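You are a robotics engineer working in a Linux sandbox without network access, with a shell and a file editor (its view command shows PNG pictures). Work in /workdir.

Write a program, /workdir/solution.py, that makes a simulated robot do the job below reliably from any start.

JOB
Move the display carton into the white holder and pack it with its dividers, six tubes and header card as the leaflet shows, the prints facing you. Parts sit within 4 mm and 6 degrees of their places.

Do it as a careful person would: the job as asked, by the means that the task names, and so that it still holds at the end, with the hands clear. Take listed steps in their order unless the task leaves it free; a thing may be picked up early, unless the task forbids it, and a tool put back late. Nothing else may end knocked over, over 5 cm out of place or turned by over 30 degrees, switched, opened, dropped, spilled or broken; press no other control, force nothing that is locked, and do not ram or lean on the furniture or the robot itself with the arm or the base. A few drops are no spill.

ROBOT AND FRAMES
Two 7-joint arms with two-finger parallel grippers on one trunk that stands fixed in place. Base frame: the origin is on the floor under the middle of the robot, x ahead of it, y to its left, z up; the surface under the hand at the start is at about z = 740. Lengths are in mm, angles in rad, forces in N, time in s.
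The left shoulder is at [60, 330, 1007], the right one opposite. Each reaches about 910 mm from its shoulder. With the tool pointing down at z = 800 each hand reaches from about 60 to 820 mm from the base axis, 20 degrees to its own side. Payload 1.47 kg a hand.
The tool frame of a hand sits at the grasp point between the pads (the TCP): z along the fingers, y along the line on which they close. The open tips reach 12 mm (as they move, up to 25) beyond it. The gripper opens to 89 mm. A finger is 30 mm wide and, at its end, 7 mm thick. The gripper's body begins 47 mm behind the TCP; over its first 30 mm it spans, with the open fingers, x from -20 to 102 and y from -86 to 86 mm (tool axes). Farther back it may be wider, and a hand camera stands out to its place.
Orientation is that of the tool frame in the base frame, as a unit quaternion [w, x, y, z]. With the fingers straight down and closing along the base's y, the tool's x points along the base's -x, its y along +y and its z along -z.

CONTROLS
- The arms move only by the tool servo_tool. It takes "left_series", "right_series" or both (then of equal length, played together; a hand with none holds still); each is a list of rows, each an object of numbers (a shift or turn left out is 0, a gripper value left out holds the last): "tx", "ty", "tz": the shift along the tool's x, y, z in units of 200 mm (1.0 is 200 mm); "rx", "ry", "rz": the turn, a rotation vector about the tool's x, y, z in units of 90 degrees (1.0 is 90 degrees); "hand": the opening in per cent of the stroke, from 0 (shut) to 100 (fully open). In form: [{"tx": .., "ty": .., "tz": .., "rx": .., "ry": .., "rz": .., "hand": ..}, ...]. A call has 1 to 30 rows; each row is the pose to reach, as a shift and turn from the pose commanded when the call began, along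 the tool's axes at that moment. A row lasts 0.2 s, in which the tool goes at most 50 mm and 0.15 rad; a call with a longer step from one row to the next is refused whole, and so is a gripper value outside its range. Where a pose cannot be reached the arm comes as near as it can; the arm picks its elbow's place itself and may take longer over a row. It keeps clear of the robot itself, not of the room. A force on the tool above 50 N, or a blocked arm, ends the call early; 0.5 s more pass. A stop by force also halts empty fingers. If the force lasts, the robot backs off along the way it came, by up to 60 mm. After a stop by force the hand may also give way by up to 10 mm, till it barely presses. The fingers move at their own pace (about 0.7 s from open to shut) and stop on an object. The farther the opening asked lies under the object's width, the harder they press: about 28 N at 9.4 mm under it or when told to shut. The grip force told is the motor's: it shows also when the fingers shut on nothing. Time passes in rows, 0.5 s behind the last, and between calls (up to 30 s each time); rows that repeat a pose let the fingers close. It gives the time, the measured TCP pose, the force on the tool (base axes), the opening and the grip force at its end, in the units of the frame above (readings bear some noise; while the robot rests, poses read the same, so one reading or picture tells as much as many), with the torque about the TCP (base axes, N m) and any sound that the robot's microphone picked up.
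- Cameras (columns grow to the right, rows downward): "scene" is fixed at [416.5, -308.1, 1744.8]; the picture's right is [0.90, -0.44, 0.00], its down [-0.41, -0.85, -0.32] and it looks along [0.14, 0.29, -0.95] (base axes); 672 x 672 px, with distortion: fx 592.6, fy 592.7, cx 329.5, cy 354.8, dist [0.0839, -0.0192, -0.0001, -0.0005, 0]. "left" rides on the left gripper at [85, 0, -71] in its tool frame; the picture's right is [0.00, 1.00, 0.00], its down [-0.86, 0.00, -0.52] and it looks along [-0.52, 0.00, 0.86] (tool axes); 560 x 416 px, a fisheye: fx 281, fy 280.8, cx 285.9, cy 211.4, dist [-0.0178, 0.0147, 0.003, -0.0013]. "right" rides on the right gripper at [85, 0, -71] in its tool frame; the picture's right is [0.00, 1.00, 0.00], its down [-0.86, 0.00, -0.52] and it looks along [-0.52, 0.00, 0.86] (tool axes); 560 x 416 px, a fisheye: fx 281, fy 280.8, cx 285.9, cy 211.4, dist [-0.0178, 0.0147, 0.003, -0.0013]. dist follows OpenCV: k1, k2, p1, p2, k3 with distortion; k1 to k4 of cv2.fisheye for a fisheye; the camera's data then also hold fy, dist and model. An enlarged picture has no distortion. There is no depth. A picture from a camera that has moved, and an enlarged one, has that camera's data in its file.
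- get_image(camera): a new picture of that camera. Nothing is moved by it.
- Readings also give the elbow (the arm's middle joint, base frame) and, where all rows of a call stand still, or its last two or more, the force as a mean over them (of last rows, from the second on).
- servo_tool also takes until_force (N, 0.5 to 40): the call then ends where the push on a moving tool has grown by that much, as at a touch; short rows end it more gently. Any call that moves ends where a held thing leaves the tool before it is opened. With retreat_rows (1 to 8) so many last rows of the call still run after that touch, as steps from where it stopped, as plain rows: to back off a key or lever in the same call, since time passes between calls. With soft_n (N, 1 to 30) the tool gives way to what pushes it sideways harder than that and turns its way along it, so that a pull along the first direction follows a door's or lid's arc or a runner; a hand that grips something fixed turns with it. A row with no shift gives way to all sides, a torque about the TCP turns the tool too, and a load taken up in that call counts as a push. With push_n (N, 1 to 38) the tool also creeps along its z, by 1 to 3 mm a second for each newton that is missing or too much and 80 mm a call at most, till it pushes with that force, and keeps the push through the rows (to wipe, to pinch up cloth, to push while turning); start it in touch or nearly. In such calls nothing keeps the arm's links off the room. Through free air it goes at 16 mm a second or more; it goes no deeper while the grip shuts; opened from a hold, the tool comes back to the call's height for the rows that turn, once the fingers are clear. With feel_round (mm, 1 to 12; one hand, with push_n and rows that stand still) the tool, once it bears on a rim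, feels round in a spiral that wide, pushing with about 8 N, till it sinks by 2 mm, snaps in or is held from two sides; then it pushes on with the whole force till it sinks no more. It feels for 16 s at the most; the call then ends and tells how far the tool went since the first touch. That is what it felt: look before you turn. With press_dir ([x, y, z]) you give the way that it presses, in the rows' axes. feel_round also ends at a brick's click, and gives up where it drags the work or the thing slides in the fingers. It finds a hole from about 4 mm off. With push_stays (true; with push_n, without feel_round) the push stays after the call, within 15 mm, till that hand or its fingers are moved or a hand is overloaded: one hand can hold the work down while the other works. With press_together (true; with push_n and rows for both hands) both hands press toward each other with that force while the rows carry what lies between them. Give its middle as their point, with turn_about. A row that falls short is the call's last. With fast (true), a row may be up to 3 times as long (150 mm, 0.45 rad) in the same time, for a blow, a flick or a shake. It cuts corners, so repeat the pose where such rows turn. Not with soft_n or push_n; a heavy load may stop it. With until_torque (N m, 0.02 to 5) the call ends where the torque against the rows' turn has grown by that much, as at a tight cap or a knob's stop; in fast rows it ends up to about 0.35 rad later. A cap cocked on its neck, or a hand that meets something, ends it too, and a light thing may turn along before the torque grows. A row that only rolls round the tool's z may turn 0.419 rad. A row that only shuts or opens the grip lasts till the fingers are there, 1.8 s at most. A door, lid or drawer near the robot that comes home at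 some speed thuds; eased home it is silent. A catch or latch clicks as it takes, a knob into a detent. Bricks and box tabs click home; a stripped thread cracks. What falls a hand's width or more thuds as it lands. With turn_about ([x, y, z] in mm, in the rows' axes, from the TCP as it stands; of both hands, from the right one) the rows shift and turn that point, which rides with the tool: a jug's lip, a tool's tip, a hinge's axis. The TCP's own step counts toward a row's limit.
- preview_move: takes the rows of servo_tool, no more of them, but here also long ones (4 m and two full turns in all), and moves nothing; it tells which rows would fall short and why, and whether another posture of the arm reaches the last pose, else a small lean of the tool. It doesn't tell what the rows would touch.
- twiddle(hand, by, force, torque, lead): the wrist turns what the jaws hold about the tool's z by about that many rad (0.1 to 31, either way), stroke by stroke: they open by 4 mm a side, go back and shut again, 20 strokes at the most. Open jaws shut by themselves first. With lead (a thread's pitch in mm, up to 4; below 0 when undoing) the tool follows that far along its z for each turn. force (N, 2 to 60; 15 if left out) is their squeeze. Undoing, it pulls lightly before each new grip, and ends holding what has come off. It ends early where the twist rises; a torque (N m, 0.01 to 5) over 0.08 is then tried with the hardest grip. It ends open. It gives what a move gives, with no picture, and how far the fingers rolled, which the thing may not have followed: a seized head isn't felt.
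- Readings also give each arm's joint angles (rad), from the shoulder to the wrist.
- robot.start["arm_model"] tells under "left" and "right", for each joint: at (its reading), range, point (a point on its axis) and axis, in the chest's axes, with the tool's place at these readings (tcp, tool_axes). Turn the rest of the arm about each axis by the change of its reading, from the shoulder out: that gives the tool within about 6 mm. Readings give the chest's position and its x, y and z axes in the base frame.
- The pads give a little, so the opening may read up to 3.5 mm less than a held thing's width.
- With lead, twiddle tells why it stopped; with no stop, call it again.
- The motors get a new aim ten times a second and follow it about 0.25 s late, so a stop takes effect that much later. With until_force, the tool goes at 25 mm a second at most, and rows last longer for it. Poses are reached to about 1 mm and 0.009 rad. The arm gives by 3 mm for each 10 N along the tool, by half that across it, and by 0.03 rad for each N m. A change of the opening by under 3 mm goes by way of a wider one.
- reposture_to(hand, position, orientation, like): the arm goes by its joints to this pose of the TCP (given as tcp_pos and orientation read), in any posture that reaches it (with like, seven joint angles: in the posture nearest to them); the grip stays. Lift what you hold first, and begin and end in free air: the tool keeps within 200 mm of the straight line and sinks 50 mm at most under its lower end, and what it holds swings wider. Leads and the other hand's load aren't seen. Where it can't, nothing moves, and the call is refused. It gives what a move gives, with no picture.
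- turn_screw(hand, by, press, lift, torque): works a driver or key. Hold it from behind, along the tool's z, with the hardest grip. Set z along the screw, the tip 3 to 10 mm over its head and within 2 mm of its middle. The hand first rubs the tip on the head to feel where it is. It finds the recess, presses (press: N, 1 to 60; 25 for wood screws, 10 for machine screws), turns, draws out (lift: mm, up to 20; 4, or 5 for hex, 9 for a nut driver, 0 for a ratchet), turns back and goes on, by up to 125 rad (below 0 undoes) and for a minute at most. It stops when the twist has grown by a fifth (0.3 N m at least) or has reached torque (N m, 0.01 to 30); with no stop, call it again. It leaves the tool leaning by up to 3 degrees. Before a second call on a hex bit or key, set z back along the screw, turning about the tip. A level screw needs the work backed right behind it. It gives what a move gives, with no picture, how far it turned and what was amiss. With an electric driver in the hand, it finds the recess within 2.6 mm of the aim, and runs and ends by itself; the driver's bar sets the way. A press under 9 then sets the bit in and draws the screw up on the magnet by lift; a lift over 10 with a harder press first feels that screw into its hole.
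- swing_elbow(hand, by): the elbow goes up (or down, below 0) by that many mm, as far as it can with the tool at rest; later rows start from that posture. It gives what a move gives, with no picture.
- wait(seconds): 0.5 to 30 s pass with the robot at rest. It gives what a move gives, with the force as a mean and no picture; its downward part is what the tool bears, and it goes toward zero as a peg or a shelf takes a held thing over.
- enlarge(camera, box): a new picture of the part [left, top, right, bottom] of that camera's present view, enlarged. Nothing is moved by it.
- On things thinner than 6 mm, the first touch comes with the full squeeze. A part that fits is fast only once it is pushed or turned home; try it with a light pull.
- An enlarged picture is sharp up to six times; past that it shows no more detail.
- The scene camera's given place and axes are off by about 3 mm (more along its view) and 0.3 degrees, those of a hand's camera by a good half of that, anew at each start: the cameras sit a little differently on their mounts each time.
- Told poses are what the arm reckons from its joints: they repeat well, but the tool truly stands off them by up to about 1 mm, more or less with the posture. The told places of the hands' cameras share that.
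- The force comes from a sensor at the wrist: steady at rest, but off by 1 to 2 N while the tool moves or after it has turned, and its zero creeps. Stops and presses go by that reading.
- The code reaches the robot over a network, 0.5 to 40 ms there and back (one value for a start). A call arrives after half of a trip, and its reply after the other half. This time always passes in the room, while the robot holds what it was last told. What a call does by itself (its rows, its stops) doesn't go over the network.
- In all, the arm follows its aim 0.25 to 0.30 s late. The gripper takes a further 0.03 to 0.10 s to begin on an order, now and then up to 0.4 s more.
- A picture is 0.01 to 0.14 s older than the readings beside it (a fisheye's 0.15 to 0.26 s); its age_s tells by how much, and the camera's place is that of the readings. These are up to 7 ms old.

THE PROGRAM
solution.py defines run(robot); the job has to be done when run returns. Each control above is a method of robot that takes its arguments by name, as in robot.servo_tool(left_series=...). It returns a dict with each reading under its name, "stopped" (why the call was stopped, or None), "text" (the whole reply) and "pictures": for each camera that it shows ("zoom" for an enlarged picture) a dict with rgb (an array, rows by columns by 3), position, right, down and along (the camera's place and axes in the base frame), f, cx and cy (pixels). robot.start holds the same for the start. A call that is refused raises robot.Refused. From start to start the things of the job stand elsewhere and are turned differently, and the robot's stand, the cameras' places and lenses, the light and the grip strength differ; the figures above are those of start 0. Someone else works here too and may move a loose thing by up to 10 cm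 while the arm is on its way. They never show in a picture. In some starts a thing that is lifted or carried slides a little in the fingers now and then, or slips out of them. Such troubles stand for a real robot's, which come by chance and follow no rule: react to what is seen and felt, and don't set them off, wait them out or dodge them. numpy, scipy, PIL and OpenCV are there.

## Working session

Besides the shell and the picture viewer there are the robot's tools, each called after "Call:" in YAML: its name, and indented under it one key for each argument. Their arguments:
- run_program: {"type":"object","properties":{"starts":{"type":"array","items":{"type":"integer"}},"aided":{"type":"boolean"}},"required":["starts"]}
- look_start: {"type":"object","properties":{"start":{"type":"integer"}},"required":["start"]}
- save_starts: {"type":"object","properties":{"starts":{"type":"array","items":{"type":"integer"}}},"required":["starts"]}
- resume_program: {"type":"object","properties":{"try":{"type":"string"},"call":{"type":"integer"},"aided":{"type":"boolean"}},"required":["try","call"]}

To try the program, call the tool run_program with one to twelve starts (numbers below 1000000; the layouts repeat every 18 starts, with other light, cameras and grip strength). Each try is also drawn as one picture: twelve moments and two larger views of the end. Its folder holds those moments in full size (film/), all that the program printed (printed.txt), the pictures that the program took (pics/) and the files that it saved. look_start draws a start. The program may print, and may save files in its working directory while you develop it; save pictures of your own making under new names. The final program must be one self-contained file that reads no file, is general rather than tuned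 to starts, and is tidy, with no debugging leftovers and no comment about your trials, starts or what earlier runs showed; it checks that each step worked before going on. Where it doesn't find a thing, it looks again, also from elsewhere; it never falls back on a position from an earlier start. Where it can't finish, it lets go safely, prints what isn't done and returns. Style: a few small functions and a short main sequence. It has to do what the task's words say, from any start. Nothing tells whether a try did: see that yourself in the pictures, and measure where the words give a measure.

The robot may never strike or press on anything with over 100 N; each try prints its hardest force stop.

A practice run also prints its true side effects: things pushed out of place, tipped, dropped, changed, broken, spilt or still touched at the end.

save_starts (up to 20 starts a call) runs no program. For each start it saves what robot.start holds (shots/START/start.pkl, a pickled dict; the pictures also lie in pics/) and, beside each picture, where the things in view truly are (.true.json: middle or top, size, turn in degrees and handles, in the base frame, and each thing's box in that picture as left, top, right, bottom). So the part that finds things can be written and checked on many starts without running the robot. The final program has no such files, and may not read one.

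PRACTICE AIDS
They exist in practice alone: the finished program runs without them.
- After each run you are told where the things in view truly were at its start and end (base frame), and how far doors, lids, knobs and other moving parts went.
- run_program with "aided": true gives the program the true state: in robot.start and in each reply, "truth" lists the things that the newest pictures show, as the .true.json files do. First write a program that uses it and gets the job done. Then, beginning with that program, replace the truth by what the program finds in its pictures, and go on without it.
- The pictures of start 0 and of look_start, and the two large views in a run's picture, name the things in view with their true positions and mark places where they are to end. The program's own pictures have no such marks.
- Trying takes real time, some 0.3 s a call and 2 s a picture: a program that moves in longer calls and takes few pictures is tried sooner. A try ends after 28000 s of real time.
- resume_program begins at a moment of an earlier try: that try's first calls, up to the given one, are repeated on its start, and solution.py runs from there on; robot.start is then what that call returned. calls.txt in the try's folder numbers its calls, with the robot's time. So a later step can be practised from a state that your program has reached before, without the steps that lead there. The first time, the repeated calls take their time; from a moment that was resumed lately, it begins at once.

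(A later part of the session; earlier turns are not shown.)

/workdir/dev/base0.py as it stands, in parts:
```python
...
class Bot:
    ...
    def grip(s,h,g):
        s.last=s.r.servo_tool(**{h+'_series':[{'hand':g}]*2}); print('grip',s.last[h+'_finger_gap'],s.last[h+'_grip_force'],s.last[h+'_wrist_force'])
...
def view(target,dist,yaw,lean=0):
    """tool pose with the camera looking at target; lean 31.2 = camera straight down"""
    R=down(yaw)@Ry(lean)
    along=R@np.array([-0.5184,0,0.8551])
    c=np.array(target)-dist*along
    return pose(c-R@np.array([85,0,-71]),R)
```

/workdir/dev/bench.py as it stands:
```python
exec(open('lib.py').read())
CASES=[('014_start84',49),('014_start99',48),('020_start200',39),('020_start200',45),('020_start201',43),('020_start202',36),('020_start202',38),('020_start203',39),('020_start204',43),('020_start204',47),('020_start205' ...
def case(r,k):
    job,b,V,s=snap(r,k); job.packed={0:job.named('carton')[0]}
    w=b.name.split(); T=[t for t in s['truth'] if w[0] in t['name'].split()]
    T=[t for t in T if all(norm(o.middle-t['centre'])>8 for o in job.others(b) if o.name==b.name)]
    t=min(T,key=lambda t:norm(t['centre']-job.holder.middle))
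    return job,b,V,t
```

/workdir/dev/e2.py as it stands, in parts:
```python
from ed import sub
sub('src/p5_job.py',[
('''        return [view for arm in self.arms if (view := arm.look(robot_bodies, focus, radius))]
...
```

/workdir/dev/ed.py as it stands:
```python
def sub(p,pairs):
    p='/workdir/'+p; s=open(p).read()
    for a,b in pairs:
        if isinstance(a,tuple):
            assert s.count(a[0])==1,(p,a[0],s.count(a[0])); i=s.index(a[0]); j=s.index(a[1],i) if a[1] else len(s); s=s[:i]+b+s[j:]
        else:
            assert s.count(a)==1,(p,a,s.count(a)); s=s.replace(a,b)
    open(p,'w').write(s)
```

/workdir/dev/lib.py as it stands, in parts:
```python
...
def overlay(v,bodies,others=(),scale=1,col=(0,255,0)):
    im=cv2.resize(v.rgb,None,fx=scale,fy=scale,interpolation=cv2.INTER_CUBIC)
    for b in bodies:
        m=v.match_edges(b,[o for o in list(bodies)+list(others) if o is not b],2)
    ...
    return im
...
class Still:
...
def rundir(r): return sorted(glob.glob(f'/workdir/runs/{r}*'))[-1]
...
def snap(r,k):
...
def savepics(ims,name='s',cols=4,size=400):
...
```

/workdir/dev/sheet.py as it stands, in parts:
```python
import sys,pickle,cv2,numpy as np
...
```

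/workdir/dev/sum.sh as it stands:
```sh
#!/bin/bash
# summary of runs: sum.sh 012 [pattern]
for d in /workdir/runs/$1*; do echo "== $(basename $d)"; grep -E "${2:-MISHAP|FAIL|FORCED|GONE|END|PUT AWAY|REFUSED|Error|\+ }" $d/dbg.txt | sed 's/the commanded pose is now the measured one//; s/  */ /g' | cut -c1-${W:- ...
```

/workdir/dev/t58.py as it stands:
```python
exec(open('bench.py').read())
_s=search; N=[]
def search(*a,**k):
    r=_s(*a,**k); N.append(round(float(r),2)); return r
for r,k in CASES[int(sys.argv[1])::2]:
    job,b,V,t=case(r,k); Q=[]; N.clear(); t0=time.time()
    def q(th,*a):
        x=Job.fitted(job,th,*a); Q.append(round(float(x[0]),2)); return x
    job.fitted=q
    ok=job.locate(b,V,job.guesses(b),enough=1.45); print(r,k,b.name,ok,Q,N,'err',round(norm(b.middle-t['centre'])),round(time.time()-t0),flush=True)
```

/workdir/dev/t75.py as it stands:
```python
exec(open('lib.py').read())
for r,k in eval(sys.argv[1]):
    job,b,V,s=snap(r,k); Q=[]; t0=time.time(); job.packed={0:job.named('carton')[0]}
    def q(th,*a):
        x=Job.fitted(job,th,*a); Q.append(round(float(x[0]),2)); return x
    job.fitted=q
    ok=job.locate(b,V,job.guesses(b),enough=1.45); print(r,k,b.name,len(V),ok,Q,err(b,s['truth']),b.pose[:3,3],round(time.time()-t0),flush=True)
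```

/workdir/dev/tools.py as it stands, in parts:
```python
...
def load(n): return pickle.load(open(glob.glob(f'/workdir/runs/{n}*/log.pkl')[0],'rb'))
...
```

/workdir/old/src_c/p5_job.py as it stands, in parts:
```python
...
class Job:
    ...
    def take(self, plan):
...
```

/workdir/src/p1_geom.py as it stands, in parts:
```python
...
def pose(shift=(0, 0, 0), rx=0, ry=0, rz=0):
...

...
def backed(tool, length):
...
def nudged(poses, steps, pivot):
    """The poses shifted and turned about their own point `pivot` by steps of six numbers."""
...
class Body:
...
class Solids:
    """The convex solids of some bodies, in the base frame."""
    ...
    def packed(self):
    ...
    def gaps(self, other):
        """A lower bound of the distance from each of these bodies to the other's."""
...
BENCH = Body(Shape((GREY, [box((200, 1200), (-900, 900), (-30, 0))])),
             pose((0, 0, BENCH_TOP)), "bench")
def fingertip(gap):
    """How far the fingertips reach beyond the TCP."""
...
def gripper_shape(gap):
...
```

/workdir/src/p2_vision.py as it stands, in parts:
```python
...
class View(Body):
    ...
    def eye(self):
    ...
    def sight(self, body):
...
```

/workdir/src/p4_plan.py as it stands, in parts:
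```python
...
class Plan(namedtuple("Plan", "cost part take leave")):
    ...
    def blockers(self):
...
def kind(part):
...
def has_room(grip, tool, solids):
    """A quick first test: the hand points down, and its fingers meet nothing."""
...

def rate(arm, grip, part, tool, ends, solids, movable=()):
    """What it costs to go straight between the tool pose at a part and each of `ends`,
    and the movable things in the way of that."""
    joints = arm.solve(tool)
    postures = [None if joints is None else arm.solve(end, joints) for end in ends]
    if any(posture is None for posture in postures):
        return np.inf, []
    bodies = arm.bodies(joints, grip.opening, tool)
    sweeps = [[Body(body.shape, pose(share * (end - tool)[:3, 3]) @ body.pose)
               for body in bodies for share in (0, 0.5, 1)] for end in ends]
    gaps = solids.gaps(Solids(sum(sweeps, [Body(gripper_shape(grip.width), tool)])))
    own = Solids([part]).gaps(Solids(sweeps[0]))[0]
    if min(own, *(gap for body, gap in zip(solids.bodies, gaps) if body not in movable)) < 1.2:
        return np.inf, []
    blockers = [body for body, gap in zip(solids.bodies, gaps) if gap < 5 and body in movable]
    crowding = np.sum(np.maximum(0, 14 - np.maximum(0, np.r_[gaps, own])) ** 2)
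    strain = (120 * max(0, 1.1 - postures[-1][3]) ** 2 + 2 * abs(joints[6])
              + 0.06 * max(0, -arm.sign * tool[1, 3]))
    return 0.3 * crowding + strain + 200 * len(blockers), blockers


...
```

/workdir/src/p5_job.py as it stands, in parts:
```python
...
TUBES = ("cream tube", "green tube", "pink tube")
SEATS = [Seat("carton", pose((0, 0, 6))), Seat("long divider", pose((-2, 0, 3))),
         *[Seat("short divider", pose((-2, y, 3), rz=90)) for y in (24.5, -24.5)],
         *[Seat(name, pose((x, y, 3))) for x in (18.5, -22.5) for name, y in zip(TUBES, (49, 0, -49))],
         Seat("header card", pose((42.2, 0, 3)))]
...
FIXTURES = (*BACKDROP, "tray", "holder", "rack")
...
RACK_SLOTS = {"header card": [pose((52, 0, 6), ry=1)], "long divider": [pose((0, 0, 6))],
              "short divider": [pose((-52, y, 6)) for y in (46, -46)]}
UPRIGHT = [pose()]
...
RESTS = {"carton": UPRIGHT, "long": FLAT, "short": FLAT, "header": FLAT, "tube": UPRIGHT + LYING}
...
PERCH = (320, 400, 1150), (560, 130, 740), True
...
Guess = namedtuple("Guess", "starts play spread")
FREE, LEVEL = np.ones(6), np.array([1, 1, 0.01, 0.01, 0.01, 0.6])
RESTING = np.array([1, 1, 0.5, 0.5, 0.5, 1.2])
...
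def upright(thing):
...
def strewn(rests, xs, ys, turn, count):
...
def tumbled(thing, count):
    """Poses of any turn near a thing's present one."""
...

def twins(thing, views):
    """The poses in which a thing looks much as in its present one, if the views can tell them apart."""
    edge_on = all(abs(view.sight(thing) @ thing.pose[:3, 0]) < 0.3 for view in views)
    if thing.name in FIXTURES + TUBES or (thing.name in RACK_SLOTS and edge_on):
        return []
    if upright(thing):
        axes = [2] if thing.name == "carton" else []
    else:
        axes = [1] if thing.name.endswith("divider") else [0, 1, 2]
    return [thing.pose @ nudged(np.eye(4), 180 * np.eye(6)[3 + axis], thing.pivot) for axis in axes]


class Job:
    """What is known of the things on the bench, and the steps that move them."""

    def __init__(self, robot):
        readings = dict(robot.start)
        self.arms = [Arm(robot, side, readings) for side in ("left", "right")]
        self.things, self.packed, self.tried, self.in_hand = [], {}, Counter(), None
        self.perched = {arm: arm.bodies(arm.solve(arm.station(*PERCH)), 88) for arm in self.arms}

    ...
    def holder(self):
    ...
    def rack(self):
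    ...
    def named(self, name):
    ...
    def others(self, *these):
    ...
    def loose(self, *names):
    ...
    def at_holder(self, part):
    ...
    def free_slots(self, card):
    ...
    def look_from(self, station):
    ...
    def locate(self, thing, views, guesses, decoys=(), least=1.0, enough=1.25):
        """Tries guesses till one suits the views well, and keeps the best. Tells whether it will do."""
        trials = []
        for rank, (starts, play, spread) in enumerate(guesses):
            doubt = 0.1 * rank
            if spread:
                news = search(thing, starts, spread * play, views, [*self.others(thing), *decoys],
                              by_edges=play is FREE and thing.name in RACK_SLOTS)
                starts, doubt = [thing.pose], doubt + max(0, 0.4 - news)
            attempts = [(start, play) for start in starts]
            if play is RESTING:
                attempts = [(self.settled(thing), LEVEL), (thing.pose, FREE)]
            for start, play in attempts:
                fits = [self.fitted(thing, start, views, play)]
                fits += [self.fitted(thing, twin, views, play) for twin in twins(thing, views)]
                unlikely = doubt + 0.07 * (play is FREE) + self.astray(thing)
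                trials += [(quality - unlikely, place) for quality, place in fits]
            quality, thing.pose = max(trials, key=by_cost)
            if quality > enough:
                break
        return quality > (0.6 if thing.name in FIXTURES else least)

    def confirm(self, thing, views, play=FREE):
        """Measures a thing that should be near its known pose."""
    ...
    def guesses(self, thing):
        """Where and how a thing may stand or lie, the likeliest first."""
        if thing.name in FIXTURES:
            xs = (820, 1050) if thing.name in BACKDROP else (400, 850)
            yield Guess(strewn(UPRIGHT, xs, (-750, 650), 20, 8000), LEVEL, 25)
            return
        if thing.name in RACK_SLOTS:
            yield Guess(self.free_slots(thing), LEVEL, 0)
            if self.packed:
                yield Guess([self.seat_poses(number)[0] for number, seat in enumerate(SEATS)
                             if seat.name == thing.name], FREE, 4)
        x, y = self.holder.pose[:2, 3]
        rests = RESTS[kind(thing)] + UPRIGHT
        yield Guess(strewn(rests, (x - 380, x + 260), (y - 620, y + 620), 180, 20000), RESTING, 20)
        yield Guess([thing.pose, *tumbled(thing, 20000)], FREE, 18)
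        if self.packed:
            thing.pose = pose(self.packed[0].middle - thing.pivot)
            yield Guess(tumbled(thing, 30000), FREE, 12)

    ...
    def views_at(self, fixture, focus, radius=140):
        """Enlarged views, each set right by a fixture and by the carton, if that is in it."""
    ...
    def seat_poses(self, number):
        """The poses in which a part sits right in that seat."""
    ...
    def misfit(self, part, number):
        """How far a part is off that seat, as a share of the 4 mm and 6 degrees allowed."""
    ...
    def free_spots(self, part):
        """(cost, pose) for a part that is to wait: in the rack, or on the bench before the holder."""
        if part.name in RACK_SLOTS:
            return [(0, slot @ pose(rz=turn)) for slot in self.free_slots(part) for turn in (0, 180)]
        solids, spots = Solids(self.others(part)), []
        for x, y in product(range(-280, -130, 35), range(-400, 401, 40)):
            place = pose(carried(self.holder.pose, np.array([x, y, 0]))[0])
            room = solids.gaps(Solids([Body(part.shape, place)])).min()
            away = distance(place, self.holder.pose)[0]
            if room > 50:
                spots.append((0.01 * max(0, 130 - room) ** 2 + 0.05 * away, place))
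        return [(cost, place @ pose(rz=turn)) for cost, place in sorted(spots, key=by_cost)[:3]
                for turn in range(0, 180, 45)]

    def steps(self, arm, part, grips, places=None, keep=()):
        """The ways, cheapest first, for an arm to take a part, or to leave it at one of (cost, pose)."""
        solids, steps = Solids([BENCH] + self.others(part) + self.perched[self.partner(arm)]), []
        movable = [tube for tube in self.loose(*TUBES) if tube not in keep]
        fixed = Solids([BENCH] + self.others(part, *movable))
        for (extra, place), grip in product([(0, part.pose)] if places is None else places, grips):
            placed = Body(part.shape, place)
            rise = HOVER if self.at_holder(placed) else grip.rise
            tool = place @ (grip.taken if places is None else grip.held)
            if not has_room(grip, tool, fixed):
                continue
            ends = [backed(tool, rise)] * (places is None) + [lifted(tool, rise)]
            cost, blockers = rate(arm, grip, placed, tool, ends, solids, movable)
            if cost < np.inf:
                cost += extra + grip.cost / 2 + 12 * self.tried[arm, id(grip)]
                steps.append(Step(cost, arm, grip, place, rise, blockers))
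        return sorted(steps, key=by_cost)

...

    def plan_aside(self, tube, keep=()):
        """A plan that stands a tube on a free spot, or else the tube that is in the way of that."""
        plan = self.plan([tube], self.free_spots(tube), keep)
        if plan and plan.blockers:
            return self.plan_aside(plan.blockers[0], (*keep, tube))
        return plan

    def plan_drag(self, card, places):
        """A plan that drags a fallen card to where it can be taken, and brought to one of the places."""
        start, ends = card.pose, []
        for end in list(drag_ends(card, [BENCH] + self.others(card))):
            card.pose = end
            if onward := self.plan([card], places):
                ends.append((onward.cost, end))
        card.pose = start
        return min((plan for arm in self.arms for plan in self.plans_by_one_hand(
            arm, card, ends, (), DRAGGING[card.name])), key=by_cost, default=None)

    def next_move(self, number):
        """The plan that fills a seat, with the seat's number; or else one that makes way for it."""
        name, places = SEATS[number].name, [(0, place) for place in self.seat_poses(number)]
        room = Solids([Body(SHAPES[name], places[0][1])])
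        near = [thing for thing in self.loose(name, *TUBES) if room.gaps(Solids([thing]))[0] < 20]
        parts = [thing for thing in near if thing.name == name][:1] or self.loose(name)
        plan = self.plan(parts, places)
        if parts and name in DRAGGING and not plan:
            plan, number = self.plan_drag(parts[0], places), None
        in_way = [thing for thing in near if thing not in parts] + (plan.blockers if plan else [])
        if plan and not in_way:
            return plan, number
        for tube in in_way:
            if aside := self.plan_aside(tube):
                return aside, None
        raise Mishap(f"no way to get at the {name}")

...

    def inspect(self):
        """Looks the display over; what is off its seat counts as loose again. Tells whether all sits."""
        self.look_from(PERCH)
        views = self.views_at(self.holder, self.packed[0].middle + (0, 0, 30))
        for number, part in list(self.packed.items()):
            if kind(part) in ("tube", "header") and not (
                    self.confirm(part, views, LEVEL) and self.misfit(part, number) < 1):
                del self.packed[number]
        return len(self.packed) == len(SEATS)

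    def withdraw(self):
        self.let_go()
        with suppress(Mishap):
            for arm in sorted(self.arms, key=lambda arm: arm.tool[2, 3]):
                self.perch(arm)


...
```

```bash
cd /workdir; grep -v "see#[0-9] \|see#[12][0-9] " runs/023_start258/dbg.txt | sed 's/  */ /g; s/the commanded pose is now the measured one//' | cut -c1-190 | awk '/PLAN 2->2/{f=1} f' | head -60
```

```text
[195 378s] PLAN 2->2 L short divider c105 w3 [649.8 223.1 745.7] y0.8 t0.2 lean 0/0 cpu 3
[195 378s] route right [885, 903, 1095]
[200 391s] route left [1095, 905, 881]
[206 399s] see#49 short divider ok [1.83] [649. 225.1 745.7] y-0.1 t0.2 moved 2.2/1.0 ERR[ 1. 1.1 -0.3] y-0.1 t0.2
[209 401s] misfit 2 51.57
[212 407s] grasp left gap 2.9 extra 0.2 F [0.6, 0.0, -0.2]
[213 410s] route left [882, 937, 939, 884]
[219 417s] see#50 short divider ok [1.79] [607.9 23.4 824.6] y89.7 t0.3 moved 2.2/0.4 ERR[ 1. 0.5 -0.4] y-0.3 t0.3
[226 431s] see#51 short divider ok [1.83] [605.8 23.8 748.9] y89.8 t0.8 moved 0.2/0.7 ERR[ 0.9 0.5 -0.1] y-0.2 t0.8
[226 431s] misfit 2 0.12
[226 431s] PLAN 3->3 L short divider c108 w3 [649.8 315.6 745.8] y0.1 t0.2 lean 0/0 cpu 1
[226 431s] route left [884, 903, 903, 881]
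[232 439s] see#52 short divider ok [1.85] [649.2 317.3 745.7] y-0.2 t0.2 moved 1.8/0.5 ERR[ 1.3 1.3 -0.3] y-0.2 t0.2
[235 441s] misfit 3 86.37
[238 448s] grasp left gap 2.9 extra -0.5 F [0.1, 0.0, -0.2]
[239 450s] route left [882, 937, 940, 885]
[241 454s] stopped: stopped (left hand): the held thing left the tool; 
[241 454s] sound: thud
[241 454s] MISHAP stopped (left hand): the held thing left the tool; 
[241 454s] LET GO
[243 458s] slide {'step': 8} off [-1.4 -3.6 0.9] 0.5 F [ 0.5 -0.6 -0.5] gap 16.0
[243 458s] SURVEY
[243 458s] route left [1017, 1173]
[246 463s] route right [1094, 1173]
[256 470s] route left [1173, 1095]
[257 473s] route right [1173, 1095]
[267 480s] low [('short divider', 0.02, 18910)] GONE ['short divider']
[267 480s] see#53 short divider ok [0.28, 0.53, 1.2, 0.0, 0.0, 1.75, 1.68] [694. 261.1 761.9] y-72.7 t90.2 moved 1045.4/110.6 ERR[ 1.1 -0.9 0.9] y-0.7 t0.2
[267 480s] PLAN 3->3 L+ short divider c381 w48 [694. 261.1 761.9] y-72.7 t90.2 lean 15/0 cpu 2
[268 511s] route left [1095, 902, 863]
[274 520s] see#54 short divider ok [1.87, 1.75] [693.8 260.9 762. ] y-72.6 t90.2 moved 0.2/0.1 ERR[ 1. -1. 0.9] y-0.6 t0.2
[277 523s] misfit 3 70.14
[280 530s] stopped: stopped in row 1 (left hand): the force on the tool passed its limit at 50 N (the readings are from after the stop); the commanded pose is now the mea
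[280 530s] MISHAP stopped in row 1 (left hand): the force on the tool passed its limit at 50 N (the readings are from after the stop); 
[280 530s] LET GO
[281 532s] SURVEY
[281 532s] route left [860, 906, 1173]
[284 539s] route right [1094, 1173]
[294 546s] route left [1172, 1095]
[295 549s] route right [1173, 1095]
[305 556s] see#55 short divider ok [0.28, 0.49, 1.21, 0.0, 0.0, 1.72, 1.72, 1.78, 1.72, 1.37] [707.3 269.7 761.9] y-94.4 t90.2 moved 1050.0/122.6 ERR[ 0.4 -0.2 0.9] y-0.4 t0.2
[305 556s] PLAN 3->None L short divider c492 w0 [707.3 269.7 761.9] y-94.4 t90.2 -> [675.4 237.9 761.9] y-94.4 t90.2 lean 20/20 cpu 26
[306 588s] route left [1095, 904, 860]
[312 595s] see#56 short divider ok [1.72, 1.65] [707. 269.4 761.9] y-94.2 t90.2 moved 0.4/0.2 ERR[ 0.3 -0.6 0.9] y-0.2 t0.2
[317 604s] slide {'step': 4, 'until_force': 3} off [-2.3 0.1 6.8] 0.3 F [-0.1 0. 0.5] gap 0
[318 607s] slide {'step': 3, 'push_n': 5} off [ 3.3 0.4 -7.4] 0.1 F [-0.6 1.5 3.8] gap 0
[322 611s] see#57 short divider ok [0.91, 1.06, 1.19, 1.16, 1.75, 1.63] [693.8 253.2 762.1] y-92.8 t90.0 moved 24.7/21.3 ERR[ 0.6 -1.8 1.1] y0.2 t-0.0
[322 611s] PLAN 3->3 L+ short divider c394 w48 [693.8 253.2 762.1] y-92.8 t90.0 lean 21/8 cpu 2
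[322 611s] route right [1094, 1095]
[324 622s] route left [854, 850]
[328 626s] see#58 short divider ok [1.77, 1.65] [694. 253.7 761.9] y-92.8 t90.1 moved 0.6/0.2 ERR[ 0.8 -1.3 0.9] y0.2 t0.1
[331 629s] misfit 3 67.52
[333 635s] slide {'step': 4, 'until_force': 5} off [-2.1 0.9 4.7] 0.1 F [-0.3 0.2 0.8] gap 58.3
[334 636s] grasp left gap 48.1 extra -5.2 F [-1.7, 0.8, 3.8]
[338 640s] see#59 short divider ok [1.78, 1.69] [695.1 253.5 836.9] y-93.0 t90.6 moved 2.3/3.9 ERR[ 0.9 -0.4 0.6] y-0.0 t-0.4
[338 640s] route left [851, 906, 953]
[342 649s] route right [1094, 1018]
[346 652s] see#60 short divider ok [1.79, 1.72] [ 401.9 -107.6 923. ] y-98.3 t46.0 moved 0.1/0.4 ERR[ 0.5 0.5 -0.3] y-0.3 t0.0
[349 660s] grasp right gap 3.2 extra 0.3 F [-0.8, -0.1, 0.1]
[351 662s] route left [1008, 1095]
```

```bash
cd /workdir; for d in runs/019* runs/023*; do echo -n "$(basename $d) "; grep "misfit" $d/dbg.txt | tail -7 | awk '{printf "%s ", $NF}'; echo; done; grep -h "END" runs/023*/dbg.txt; W=170 dev/sum.sh 023 "MISHAP|FAIL|GONE|PUT AWAY|REFUSED|Error" | grep -v "no way to get at the cream"
```

```text
019_start162 0.26 0.21 0.19 0.14 0.18 0.20 0.31 
019_start164 0.14 0.18 0.17 0.10 0.53 0.16 0.47 
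019_start166 0.39 0.46 0.31 0.34 0.14 0.18 0.57 
019_start168 0.17 0.16 0.16 0.10 0.17 0.23 0.25 
019_start170 0.17 0.14 0.24 0.16 0.23 0.22 0.15 
019_start171 0.17 0.13 0.29 0.32 0.23 0.16 0.16 
019_start173 0.09 0.15 0.19 0.26 0.10 0.26 0.25 
019_start174 0.17 0.31 0.19 0.22 0.17 0.22 0.49 
019_start175 0.24 0.29 0.44 0.38 0.28 0.24 0.44 
019_start176 0.32 0.18 0.14 0.14 0.10 0.10 0.29 
019_start178 0.11 0.13 0.25 0.16 0.19 0.46 0.45 
019_start179 0.42 0.42 0.38 0.43 0.49 0.46 0.70 
023_start252 0.27 0.24 0.31 0.23 0.21 0.23 0.43 
023_start253 0.25 0.19 0.29 0.11 0.10 0.15 0.18 
023_start255 0.10 0.11 0.29 0.13 0.09 0.09 0.42 
023_start256 0.17 0.07 0.14 0.28 0.21 0.12 0.35 
023_start258 0.30 0.15 0.13 0.14 0.08 0.14 0.11 
023_start259 0.17 0.18 0.22 0.25 0.15 0.24 0.26 
023_start261 0.17 0.21 0.41 0.87 0.25 0.15 0.38 
023_start262 0.12 0.09 0.32 0.12 0.12 0.16 0.12 
023_start263 0.12 0.42 0.35 0.30 0.32 0.40 0.50 
023_start266 0.30 0.21 0.37 0.18 0.38 0.08 0.29 
023_start267 0.17 0.25 0.19 0.28 0.11 0.05 0.17 
023_start269 0.22 0.15 0.12 0.20 0.04 0.14 0.33 
[401 732s] END wall 1647 cpu 248
[406 725s] END wall 1713 cpu 266
[368 669s] END wall 1776 cpu 331
[354 627s] END wall 1469 cpu 207
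[597 1074s] END wall 2241 cpu 492
[454 812s] END wall 1766 cpu 296
[760 1604s] END wall 3421 cpu 1384
[417 728s] END wall 1664 cpu 258
[372 627s] END wall 1641 cpu 266
[402 701s] END wall 1548 cpu 221
[565 971s] END wall 2029 cpu 382
[391 678s] END wall 1628 cpu 253
== 023_start252
== 023_start253
[320 581s] REFUSED reposture_to it found no way there; nothing moved {'position': array([585.5, -98.4, 960.4]), 'like': array([ 0.7, 0.8, 0. , 0.8, 0. , 1.5, -0.9])}
[320 581s] MISHAP it found no way there; nothing moved
== 023_start255
[19 26s] see#16 cream tube FAIL [0.67, 0.8, 1.22] [ 454.3 -180.3 740.8] y7.0 t0.9 moved 887.0/7.0 ERR[1.5 1.2 0.8] y4.0 t0.9
[19 26s] see#17 cream tube FAIL [0.75, 0.93, 1.04] [ 846.9 -533.6 770.5] y-96.7 t98.0 moved 1203.8/127.0 ERR[ 125.5 -294.5 -36.7] y25.3 t98.0
[19 26s] see#18 cream tube FAIL [0.15, 0.18, 0.17] [345.4 575.1 740. ] y84.3 t0.0 moved 998.8/84.3 ERR[-106.6 756.1 -0. ] y81.3 t0.0
== 023_start256
== 023_start258
[89 187s] MISHAP stopped in row 9 (left hand): the held thing left the tool; 
[241 454s] MISHAP stopped (left hand): the held thing left the tool; 
[267 480s] low [('short divider', 0.02, 18910)] GONE ['short divider']
[280 530s] MISHAP stopped in row 1 (left hand): the force on the tool passed its limit at 50 N (the readings are from after the stop); 
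== 023_start259
== 023_start261
[256 453s] MISHAP stopped in row 10 (right hand): the held thing left the tool; 
[276 475s] low [('green tube', 0.19, 18570)] GONE ['green tube']
[292 528s] REFUSED reposture_to it found no way there; nothing moved {'position': array([ 584.3, -1.7, 1043.1]), 'like': array([0.5, 0.4, 0. , 1.3, 0.2, 1.4, 2. ])}
[292 528s] MISHAP it found no way there; nothing moved
[359 654s] MISHAP stopped (left hand): the held thing left the tool; 
[384 678s] low [('header card', 0.21, 130804)] GONE ['header card']
[445 808s] MISHAP the header card is not steady in the hand
[445 808s] PUT AWAY
[472 836s] low [('header card', 0.4, 92315)] GONE ['header card']
[598 1124s] see#92 cream tube FAIL [0.84, 0.97, 1.05, 0.95] [630.5 -8.7 765.9] y-177.7 t39.4 moved 979.1/176.8 ERR[ 5.7 -21.5 3.5] y-0.7 t39.4
[598 1124s] see#93 cream tube FAIL [0.7, 1.08, 1.19, 1.19] [566.7 -58.8 765. ] y-170.3 t97.5 moved 938.0/173.6 ERR[ 2.4 1.1 -50.7] y11.7 t97.5
[598 1124s] see#94 cream tube FAIL [0.96, 0.87, 1.01, 1.17] [605. -75.4 765. ] y-126.6 t97.5 moved 947.5/145.5 ERR[ 17.8 21.5 -50.7] y55.4 t97.5
[636 1243s] see#97 cream tube FAIL [1.03, 0.99, 1.03, 1.01] [629.4 -11.9 762.9] y3.4 t39.4 moved 976.5/39.6 ERR[ 5.6 -24.6 0.4] y0.4 t39.4
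[636 1243s] see#98 cream tube FAIL [0.9, 0.99, 1.23, 1.23] [ 853.9 -446.5 762.6] y81.8 t102.4 moved 1166.0/143.3 ERR[ 232.9 -338.9 -58. ] y83.8 t102.4
[636 1243s] see#99 cream tube FAIL [0.5, 0.78, 1.2, 1.25] [595.4 -60.2 765. ] y-142.5 t97.5 moved 948.7/155.5 ERR[ 17.8 -23.6 -50.7] y36.5 t97.5
[642 1280s] see#100 cream tube FAIL [1.06, 1.4, 1.32, 0.97] [627.5 -10.5 769.6] y8.0 t42.2 moved 979.1/42.8 ERR[ 3.6 -21.1 5.3] y5.0 t42.2
[642 1280s] see#101 cream tube FAIL [0.58, 0.58, 0.48, 1.39] [619.2 -56.6 786.9] y118.7 t158.2 moved 922.0/158.3 ERR[ 7. 13. -75.9] y-59.3 t158.2
[642 1280s] see#102 cream tube FAIL [0.34, 0.59, 0.47, 1.19] [605.7 -41. 798.8] y-72.7 t150.7 moved 936.5/160.6 ERR[ 12. 14.8 -60.7] y-70.7 t150.7
[647 1314s] see#103 cream tube FAIL [0.56, 0.6, 0.83, 0.81] [597.1 -59.2 799.4] y-149.3 t120.7 moved 954.8/155.5 ERR[ 15.3 21.7 -38.7] y32.7 t120.7
[680 1405s] see#106 cream tube FAIL [0.93, 1.2, 1.01, 0.96] [600.8 -79.7 765. ] y53.2 t97.5 moved 945.0/107.8 ERR[ 13.8 17.2 -50.7] y55.2 t97.5
== 023_start262
== 023_start263
[19 24s] see#15 green tube FAIL [0.6, 0.57, 0.55] [ 302.6 -763.6 740. ] y-102.6 t0.0 moved 1105.6/102.6 ERR[-162.4 -350.6 50. ] y73.4 t-98.0
[306 530s] REFUSED reposture_to it found no way there; nothing moved {'position': array([ 583.4, -147.8, 1057.1]), 'like': array([ 0.7, 0.8, 0. , 0.6, 0.1, 1.5, -0.9])}
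[306 530s] MISHAP it found no way there; nothing moved
== 023_start266
[315 559s] REFUSED reposture_to it found no way there; nothing moved {'position': array([ 632.7, 0.8, 1078.8]), 'like': array([ 0.5, 0.7, 0. , 0.7, 0. , 1.6, -1.1])}
[315 559s] MISHAP it found no way there; nothing moved
== 023_start267
[83 170s] MISHAP stopped in row 9 (left hand): the held thing left the tool; 
[152 276s] MISHAP stopped in row 9 (left hand): the held thing left the tool; 
== 023_start269
```

```bash
cd /workdir/dev; cp -r ../src ../old/src_i; cat > e3.py <<'E'
from ed import sub
sub('src/p5_job.py',[
(('def twins(thing, views):','class Job:'),'''def turned_over(place, part, axis):
    return place @ nudged(np.eye(4), 180 * np.eye(6)[3 + axis], part.pivot)


def twins(thing, views):
    """The poses in which a thing looks much as in its present one, if the views can tell them apart."""
    edge_on = all(abs(view.sight(thing) @ thing.pose[:3, 0]) < 0.3 for view in views)
    if thing.name in FIXTURES + TUBES or (thing.name in RACK_SLOTS and edge_on):
        axes = []
    elif thing.name.endswith("divider"):
        axes = [] if upright(thing) else [1]
    else:
        axes = [2] if upright(thing) and thing.name == "carton" else [0, 1, 2]
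    return [turned_over(thing.pose, thing, axis) for axis in axes]


'''),
(('''            if self.packed:
                yield Guess([self.seat_poses(number)[0]''','        yield Guess([thing.pose, *tumbled'),'''        x, y = self.holder.pose[:2, 3]
        rests = RESTS[kind(thing)] + UPRIGHT
        yield Guess(strewn(rests, (x - 380, x + 260), (y - 620, y + 620), 180, 20000), RESTING, 20)
'''),
('''        if self.packed:
            thing.pose = pose(self.packed[0].middle - thing.pivot)
            yield Guess(tumbled(thing, 30000), FREE, 12)
''','''        if self.packed:
            yield Guess([self.seat_poses(number)[0] for number, seat in enumerate(SEATS)
                         if seat.name == thing.name], FREE, 4)
            thing.pose = pose(self.packed[0].middle - thing.pivot)
            yield Guess(tumbled(thing, 30000), FREE, 12)
'''),
('            doubt = 0.1 * rank\n','            doubt = 0.1 * min(rank, 2)\n'),
('''            return [(0, slot @ pose(rz=turn)) for slot in self.free_slots(part) for turn in (0, 180)]
''','''            slots = [slot @ pose(rz=turn) for slot in self.free_slots(part) for turn in (0, 180)]
            return [(0, slot) for slot in slots] + [(150, turned_over(slot, part, 0)) for slot in slots]
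'''),
('''            if not has_room(grip, tool, fixed):
''','''            if not has_room(grip, tool, fixed) or (places is None and jams(grip, tool, fixed)):
'''),
(('    def plan_aside(self, tube, keep=()):','    def plan_drag('),'''    def plan_aside(self, part, keep=()):
        """A plan that puts a part on a free spot, or else the tube that is in the way of that."""
        plan = self.plan([part], self.free_spots(part), keep)
        if plan and plan.blockers:
            return self.plan_aside(plan.blockers[0], (*keep, part))
        return plan

'''),
('''        near = [thing for thing in self.loose(name, *TUBES) if room.gaps(Solids([thing]))[0] < 20]
''','''        near = [thing for thing in self.loose(name, *TUBES) if room.gaps(Solids([thing]))[0] < 20]
        near += [card for card in self.loose("header card") if self.at_holder(card)]
'''),
('''        for tube in in_way:
            if aside := self.plan_aside(tube):''','''        for thing in in_way:
            if aside := self.plan_aside(thing):'''),
(('    def inspect(self):','    def withdraw('),'''    def inspect(self):
        """Looks the display over. Tells whether all sits well; what does not counts as loose again,
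        and so does the header card, which has to come out for it."""
        self.look_from(PERCH)
        views = self.views_at(self.holder, self.packed[0].middle + (0, 0, 30))
        for number, part in sorted(self.packed.items()):
            if kind(part) == "header" and len(self.packed) < len(SEATS):
                del self.packed[number]
            elif kind(part) in ("tube", "header") and not (
                    self.confirm(part, views, LEVEL) and self.misfit(part, number) < 0.85):
                del self.packed[number]
        return len(self.packed) == len(SEATS)

'''),
])
sub('src/p4_plan.py',[('''def rate(arm,''','''def jams(grip, tool, solids):
    """Whether fingers that feel their way down may sink past the part and shut on something fixed."""
    def room(gap):
        deepest = backed(tool, fingertip(gap) - fingertip(grip.opening) - grip.extra)
        return solids.gaps(Solids([Body(gripper_shape(gap), deepest)])).min()
    return grip.extra and room(grip.width) < 1 and room(grip.opening) > -2


def rate(arm,''')])
E
python e3.py; cat t59.py; cat t61.py | head -40; cat t63.py
```

```text
exec(open('bench.py').read())
TRUE={**pickle.load(open('true0.pkl','rb')),**pickle.load(open('true1.pkl','rb'))}
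for r,k in CASES:
    j,b,V,t=case(r,k); b.pose=TRUE[r,k]; job=Job(Still(0)); job.things=j.things; job.packed=j.packed
    n={'long':1,'short':2,'header':10}[kind(b)]; t0=time.time()
    if n==2 and any(job.misfit(o,2)<1 for o in job.named(b.name) if o is not b): n=3
    plan=job.plan([b],[(0,p) for p in job.seat_poses(n)])
    nt=sum(len(job.steps(a,b,LIFTING[kind(b)]+SEATING[kind(b)])) for a in job.arms)
    print(r,k,b.name,round(t['tilt']),nt,plan and (round(plan.cost),plan.take.arm.side,plan.leave.arm.side,plan.take.grip.width,plan.take.grip.opening,len(plan.blockers)),round(time.time()-t0),flush=True)
exec(open('/workdir/dev/drop.py').read())
NO=[]
for s,n in eval(sys.argv[1]):
  res=[]; t0=time.time()
  for k,(job,part,f) in enumerate(cases(s,n)):
    if job.misfit(part,n)<1: res.append('seat'); continue
    if part.pose[2,2]>0.97 and norm((part.middle-job.rack.middle)[:2])<100: res.append('rack'); continue
    G=LIFTING[kind(part)]+SEATING[kind(part)]
    nt=sum(len(job.steps(a,part,G)) for a in job.arms)
    plan=nt>=25 or (nt and job.plan([part],[(0,p) for p in job.seat_poses(n)]))
    res.append(str(nt) if plan else f'NO{k}({nt})')
    if not plan: NO.append((s,n,k))
  print(s,n,round(time.time()-t0),' '.join(res),flush=True)
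print(NO)
exec(open('/workdir/dev/drop.py').read())
for s,n,k in NOS[int(sys.argv[1])::2]:
    job,part,f=nocase(s,n,k); t0=time.time(); p=job.plan_drag(part,[(0,p) for p in job.seat_poses(n)]); o=None
    if p:
        sh=(p.leave.place-p.take.place)[:3,3]; part.pose=p.leave.place; q=job.plan([part],[(0,p) for p in job.seat_poses(n)])
        o=(p.take.arm.side,round(p.cost),sh.round(),round(tilt_of(-(p.take.place@p.take.grip.taken))),len(p.blockers),q and round(q.cost))
    print(s,n,k,o,round(time.time()-t0),flush=True)
```

```bash
cd /workdir/dev; export OMP_NUM_THREADS=1 OPENBLAS_NUM_THREADS=1; cat > e4.py <<'E'
from ed import sub
sub('src/p5_job.py',[
('            doubt = 0.1 * min(rank, 2)\n','            doubt = 0.1 * rank\n'),
(('        yield Guess([thing.pose, *tumbled','            thing.pose = pose(self.packed[0].middle'),'''        seats = [self.seat_poses(number)[0] for number, seat in enumerate(SEATS)
                 if self.packed and seat.name == thing.name]
        yield Guess([thing.pose, *seats, *tumbled(thing, 20000)], FREE, 18)
        if self.packed:
'''),
])
E
python e4.py; sed -i 's/enough=1.45)/enough=1.25 if b.name in TUBES else 1.45)/' t75.py; python t75.py "[('023_start261',92),('023_start261',97),('023_start261',100),('023_start261',106)]" & python t75.py "[('021_start208',50),('021_start208',50),('022_start231',45)]"; wait; (python t58.py 0 > o0.txt & python t58.py 1 > o1.txt; wait; cat o0.txt o1.txt)
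```

```text
023_start261 92 cream tube 8 True [1.5, 1.51] [1,-1,0] [620.43  49.32 749.21] 12
023_start261 97 cream tube 8 True [1.52, 1.53] [1,-1,0] [620.41  49.28 749.2 ] 12
021_start208 50 short divider 8 True [0.4, 0.4, 1.17, 1.26, 1.39, 1.47, 1.62, 1.4, 1.36] [2,-0,0] [607.58 -73.9  748.9 ] 29
023_start261 100 cream tube 10 True [0.4, 0.59, 0.45, 1.46] [1,-1,0] [620.27  49.27 749.52] 28
021_start208 50 short divider 8 True [0.4, 0.4, 1.44, 1.48, 1.31, 1.36, 1.62, 1.57, 1.59] [2,-0,0] [607.53 -73.86 748.9 ] 29
023_start261 106 cream tube 8 True [1.49, 1.46] [1,-0,0] [620.5   49.22 749.2 ] 13
022_start231 45 long divider 12 True [0.27, 0.27, 0.26, 1.39, 1.38, 1.29, 1.33] [4,0,1] [ 397.1  -164.83  735.78] 36
014_start84 49 short divider True [0.43, 0.71, 0.72, 1.29, 1.75, 1.65] [0.52, 1.41] err 1 19
020_start200 39 long divider True [0.39, 0.43, 0.51, 0.51, 0.5, 1.15, 1.33, 1.72, 1.64] [0.04, 0.13, 1.11] err 1 29
020_start201 43 short divider True [0.33, 0.37, 1.11, 1.1, 1.09, 1.1, 1.63, 1.44, 1.49] [0.07, 0.62, 0.56] err 1 33
020_start202 38 long divider True [0.41, 0.94, 0.92, 1.24, 1.52, 1.72, 1.62] [0.05, 0.71] err 2 24
020_start204 43 short divider True [0.44, 0.93, 0.97, 1.57, 0.26, 0.22, 1.78, 1.7] [0.07, 0.43, 0.99] err 2 30
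020_start205 43 short divider True [0.44, 1.18, 1.14, 1.28, 1.28, 1.58, 1.64, 1.64] [0.04, 0.74, 0.89] err 1 29
020_start207 41 short divider True [0.45, 0.87, 1.05, 1.42, 1.29, 1.47, 1.71, 1.62] [0.07, 0.31, 0.95] err 1 30
014_start99 48 short divider True [0.44, 1.14, 1.28, 1.15, 1.22, 1.7, 1.64, 1.7, 1.64] [0.03, 0.68, 0.68] err 0 31
020_start200 45 short divider True [0.4, 0.75, 0.82, 1.32, 1.26, 1.78, 1.68] [0.43, 1.36] err 1 22
020_start202 36 long divider True [0.42, 1.17, 1.33, 1.17, 1.27, 1.45, 1.46, 1.65, 1.73] [0.03, 0.77, 0.97] err 1 33
020_start203 39 long divider True [0.4, 1.09, 1.1, 1.16, 1.17, 1.67, 1.8] [0.21, 1.35] err 1 24
020_start204 47 short divider True [0.39, 0.45, 1.25, 1.28, 1.06, 1.12, 0.24, 1.7, 1.78] [0.03, 0.44, 0.82] err 2 32
020_start206 48 short divider False [0.41, 0.43, 1.14, 1.23, 1.1, 1.29, 0.4, 1.27, 1.31] [0.04, 0.29, 0.33] err 61 31
014_start85 59 header card True [0.48, 0.4, 0.54, 0.5, 1.21, 1.16, 0.57, 0.59, 1.25, 1.26, 0.77, 0.72, 1.59, 1.67, 0.9, 0.91, 1.65, 1.67, 0.9, 0.92] [0.56, 1.18, 1.17] err 2 61
```

```bash
cd /workdir/dev; export OMP_NUM_THREADS=1 OPENBLAS_NUM_THREADS=1; python t75.py "[('020_start206',48)]*4" & python t59.py; wait; cat > t76.py <<'E'
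exec(open('lib.py').read())
j,b,V,s=snap('023_start258',54); b.pose=s['after']; job=Job(Still(0)); job.things=j.things; job.packed={0:job.named('carton')[0],1:job.named('long divider')[0],2:[o for o in job.named(b.name) if o is not b][0]}
P=[(0,p) for p in job.seat_poses(3)]
for J in (jams,lambda *a:False):
    jams=J; plan=job.plan([b],P); print(plan and (plan.cost,plan.take.grip.width,(plan.take.place@plan.take.grip.taken).round(2)))
E
python t76.py
```

```text
014_start84 49 short divider 76 94 (159, 'right', 'right', 3, 14, 0) 4
014_start99 48 short divider 18 109 (107, 'left', 'left', 3, 14, 0) 4
020_start200 39 long divider 24 255 (65, 'right', 'right', 3, 11, 0) 9
020_start200 45 short divider 80 87 (372, 'right', 'left', 48, 58, 0) 6
020_start201 43 short divider 0 38 (160, 'right', 'right', 3, 14, 0) 2
020_start206 48 short divider 8 True [0.41, 0.43, 1.44, 1.46, 1.26, 1.08, 0.55, 0.63, 1.71, 1.81] [2,0,1] [ 609.92 -124.3   800.72] 33
020_start202 36 long divider 25 282 (65, 'right', 'right', 3, 11, 0) 9
020_start202 38 long divider 90 41 (305, 'left', 'right', 48, 58, 0) 4
020_start203 39 long divider 91 91 (306, 'left', 'right', 48, 58, 0) 7
020_start204 43 short divider 98 34 (383, 'left', 'right', 48, 58, 0) 2
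020_start204 47 short divider 97 24 None 2
020_start205 43 short divider 0 142 (106, 'right', 'right', 3, 14, 0) 5
020_start206 48 short divider 75 34 (391, 'right', 'left', 48, 58, 0) 2
020_start207 41 short divider 28 216 (105, 'left', 'left', 3, 14, 0) 6
020_start206 48 short divider 8 True [0.41, 0.43, 1.46, 1.46, 1.25, 1.4, 1.31, 1.71, 1.81] [2,0,1] [ 609.93 -124.3   800.72] 31
014_start85 59 header card 90 105 (306, 'left', 'right', 2, 12, 0) 13
020_start206 48 short divider 8 True [0.41, 0.43, 1.3, 1.4, 1.31, 1.34, 1.8, 1.71] [2,0,1] [ 609.94 -124.3   800.72] 23
020_start206 48 short divider 8 True [0.41, 0.43, 1.07, 1.1, 1.12, 1.21, 1.81, 1.71] [2,0,1] [ 609.92 -124.3   800.72] 23
(np.float64(380.8290588201131), 48, array([[ -0.92,  -0.3 ,   0.25, 665.07],
       [ -0.29,   0.95,   0.08, 226.67],
       [ -0.26,   0.  ,  -0.97, 789.66],
       [  0.  ,   0.  ,   0.  ,   1.  ]]))
(np.float64(380.8290588201131), 48, array([[ -0.92,  -0.3 ,   0.25, 665.07],
       [ -0.29,   0.95,   0.08, 226.67],
       [ -0.26,   0.  ,  -0.97, 789.66],
       [  0.  ,   0.  ,   0.  ,   1.  ]]))
```

```bash
cd /workdir/dev; export OMP_NUM_THREADS=1 OPENBLAS_NUM_THREADS=1; cat >> t76.py <<'E'
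C=pickle.load(open(rundir('023_start258')+'/calls.pkl','rb'))
for n in range(276,282):
    nm,kw,r=C[n-1]; print(n,nm,{k:(v if not isinstance(v,list) else len(v)) for k,v in kw.items()},r.get('left_tcp_pos'),r.get('left_wrist_force'),r.get('left_finger_gap'),r.get('left_grip_force'),r['stopped'])
g=plan.take.grip; tool=plan.take.place@g.taken; S=Solids([BENCH]+job.others(b)); print(job.rack.pose[:3,3], b.middle)
for d in (0,2.5,5,7.5,10):
    print(d,[ (gap,round(S.gaps(Solids([Body(gripper_shape(gap),backed(tool,fingertip(gap)-fingertip(58)-d))])).min(),1)) for gap in (58,48,40,30,20)])
E
python t76.py | tail -12; python - <<'E'
exec(open('lib.py').read())
import glob
j,b,V,s=snap('023_start258',54); b.pose=s['after']
j2,b2,V2,s2=snap('023_start258',55)
savepics([overlay(v,[b],j.others(b)) for v in V]+[v.rgb for v in V2 if v.bend is None][2:4],cols=4,size=480)
E
```

```text
276 get_image {'camera': 'left'} None None None None None
277 get_image {'camera': 'right'} None None None None None
278 servo_tool {'left_series': 1} [647.1, 222.2, 854.6] [-1.0, 0.8, 0.4] 58.3 0.0 None
279 servo_tool {'left_series': 20, 'until_force': 5} [665.6, 227.8, 783.9] [-0.5, -0.2, 0.6] 58.3 0.4 stopped in row 20 (left hand): the force on the tool changed by as much as was asked; the commanded pose now lies on the row's line, as far along as the tool got
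280 servo_tool {'left_series': 2} [665.4, 231.1, 788.4] [0.0, 0.1, 0.7] 23.6 0.2 stopped in row 1 (left hand): the force on the tool passed its limit at 50 N (the readings are from after the stop); the commanded pose is now the measured one
281 servo_tool {'left_series': 10} [646.7, 224.6, 861.2] [0.1, 0.0, -0.2] 23.6 0.0 None
[701.07 269.28 739.85] [700.99 237.99 761.89]
0 [(58, np.float64(7.4)), (48, np.float64(7.4)), (40, np.float64(7.4)), (30, np.float64(7.4)), (20, np.float64(7.4))]
2.5 [(58, np.float64(4.9)), (48, np.float64(5.0)), (40, np.float64(5.0)), (30, np.float64(5.0)), (20, np.float64(5.0))]
5 [(58, np.float64(2.5)), (48, np.float64(2.5)), (40, np.float64(2.6)), (30, np.float64(2.6)), (20, np.float64(2.6))]
7.5 [(58, np.float64(0.3)), (48, np.float64(0.3)), (40, np.float64(0.1)), (30, np.float64(0.2)), (20, np.float64(0.2))]
10 [(58, np.float64(-2.1)), (48, np.float64(-2.1)), (40, np.float64(-2.1)), (30, np.float64(-2.2)), (20, np.float64(-2.3))]
```

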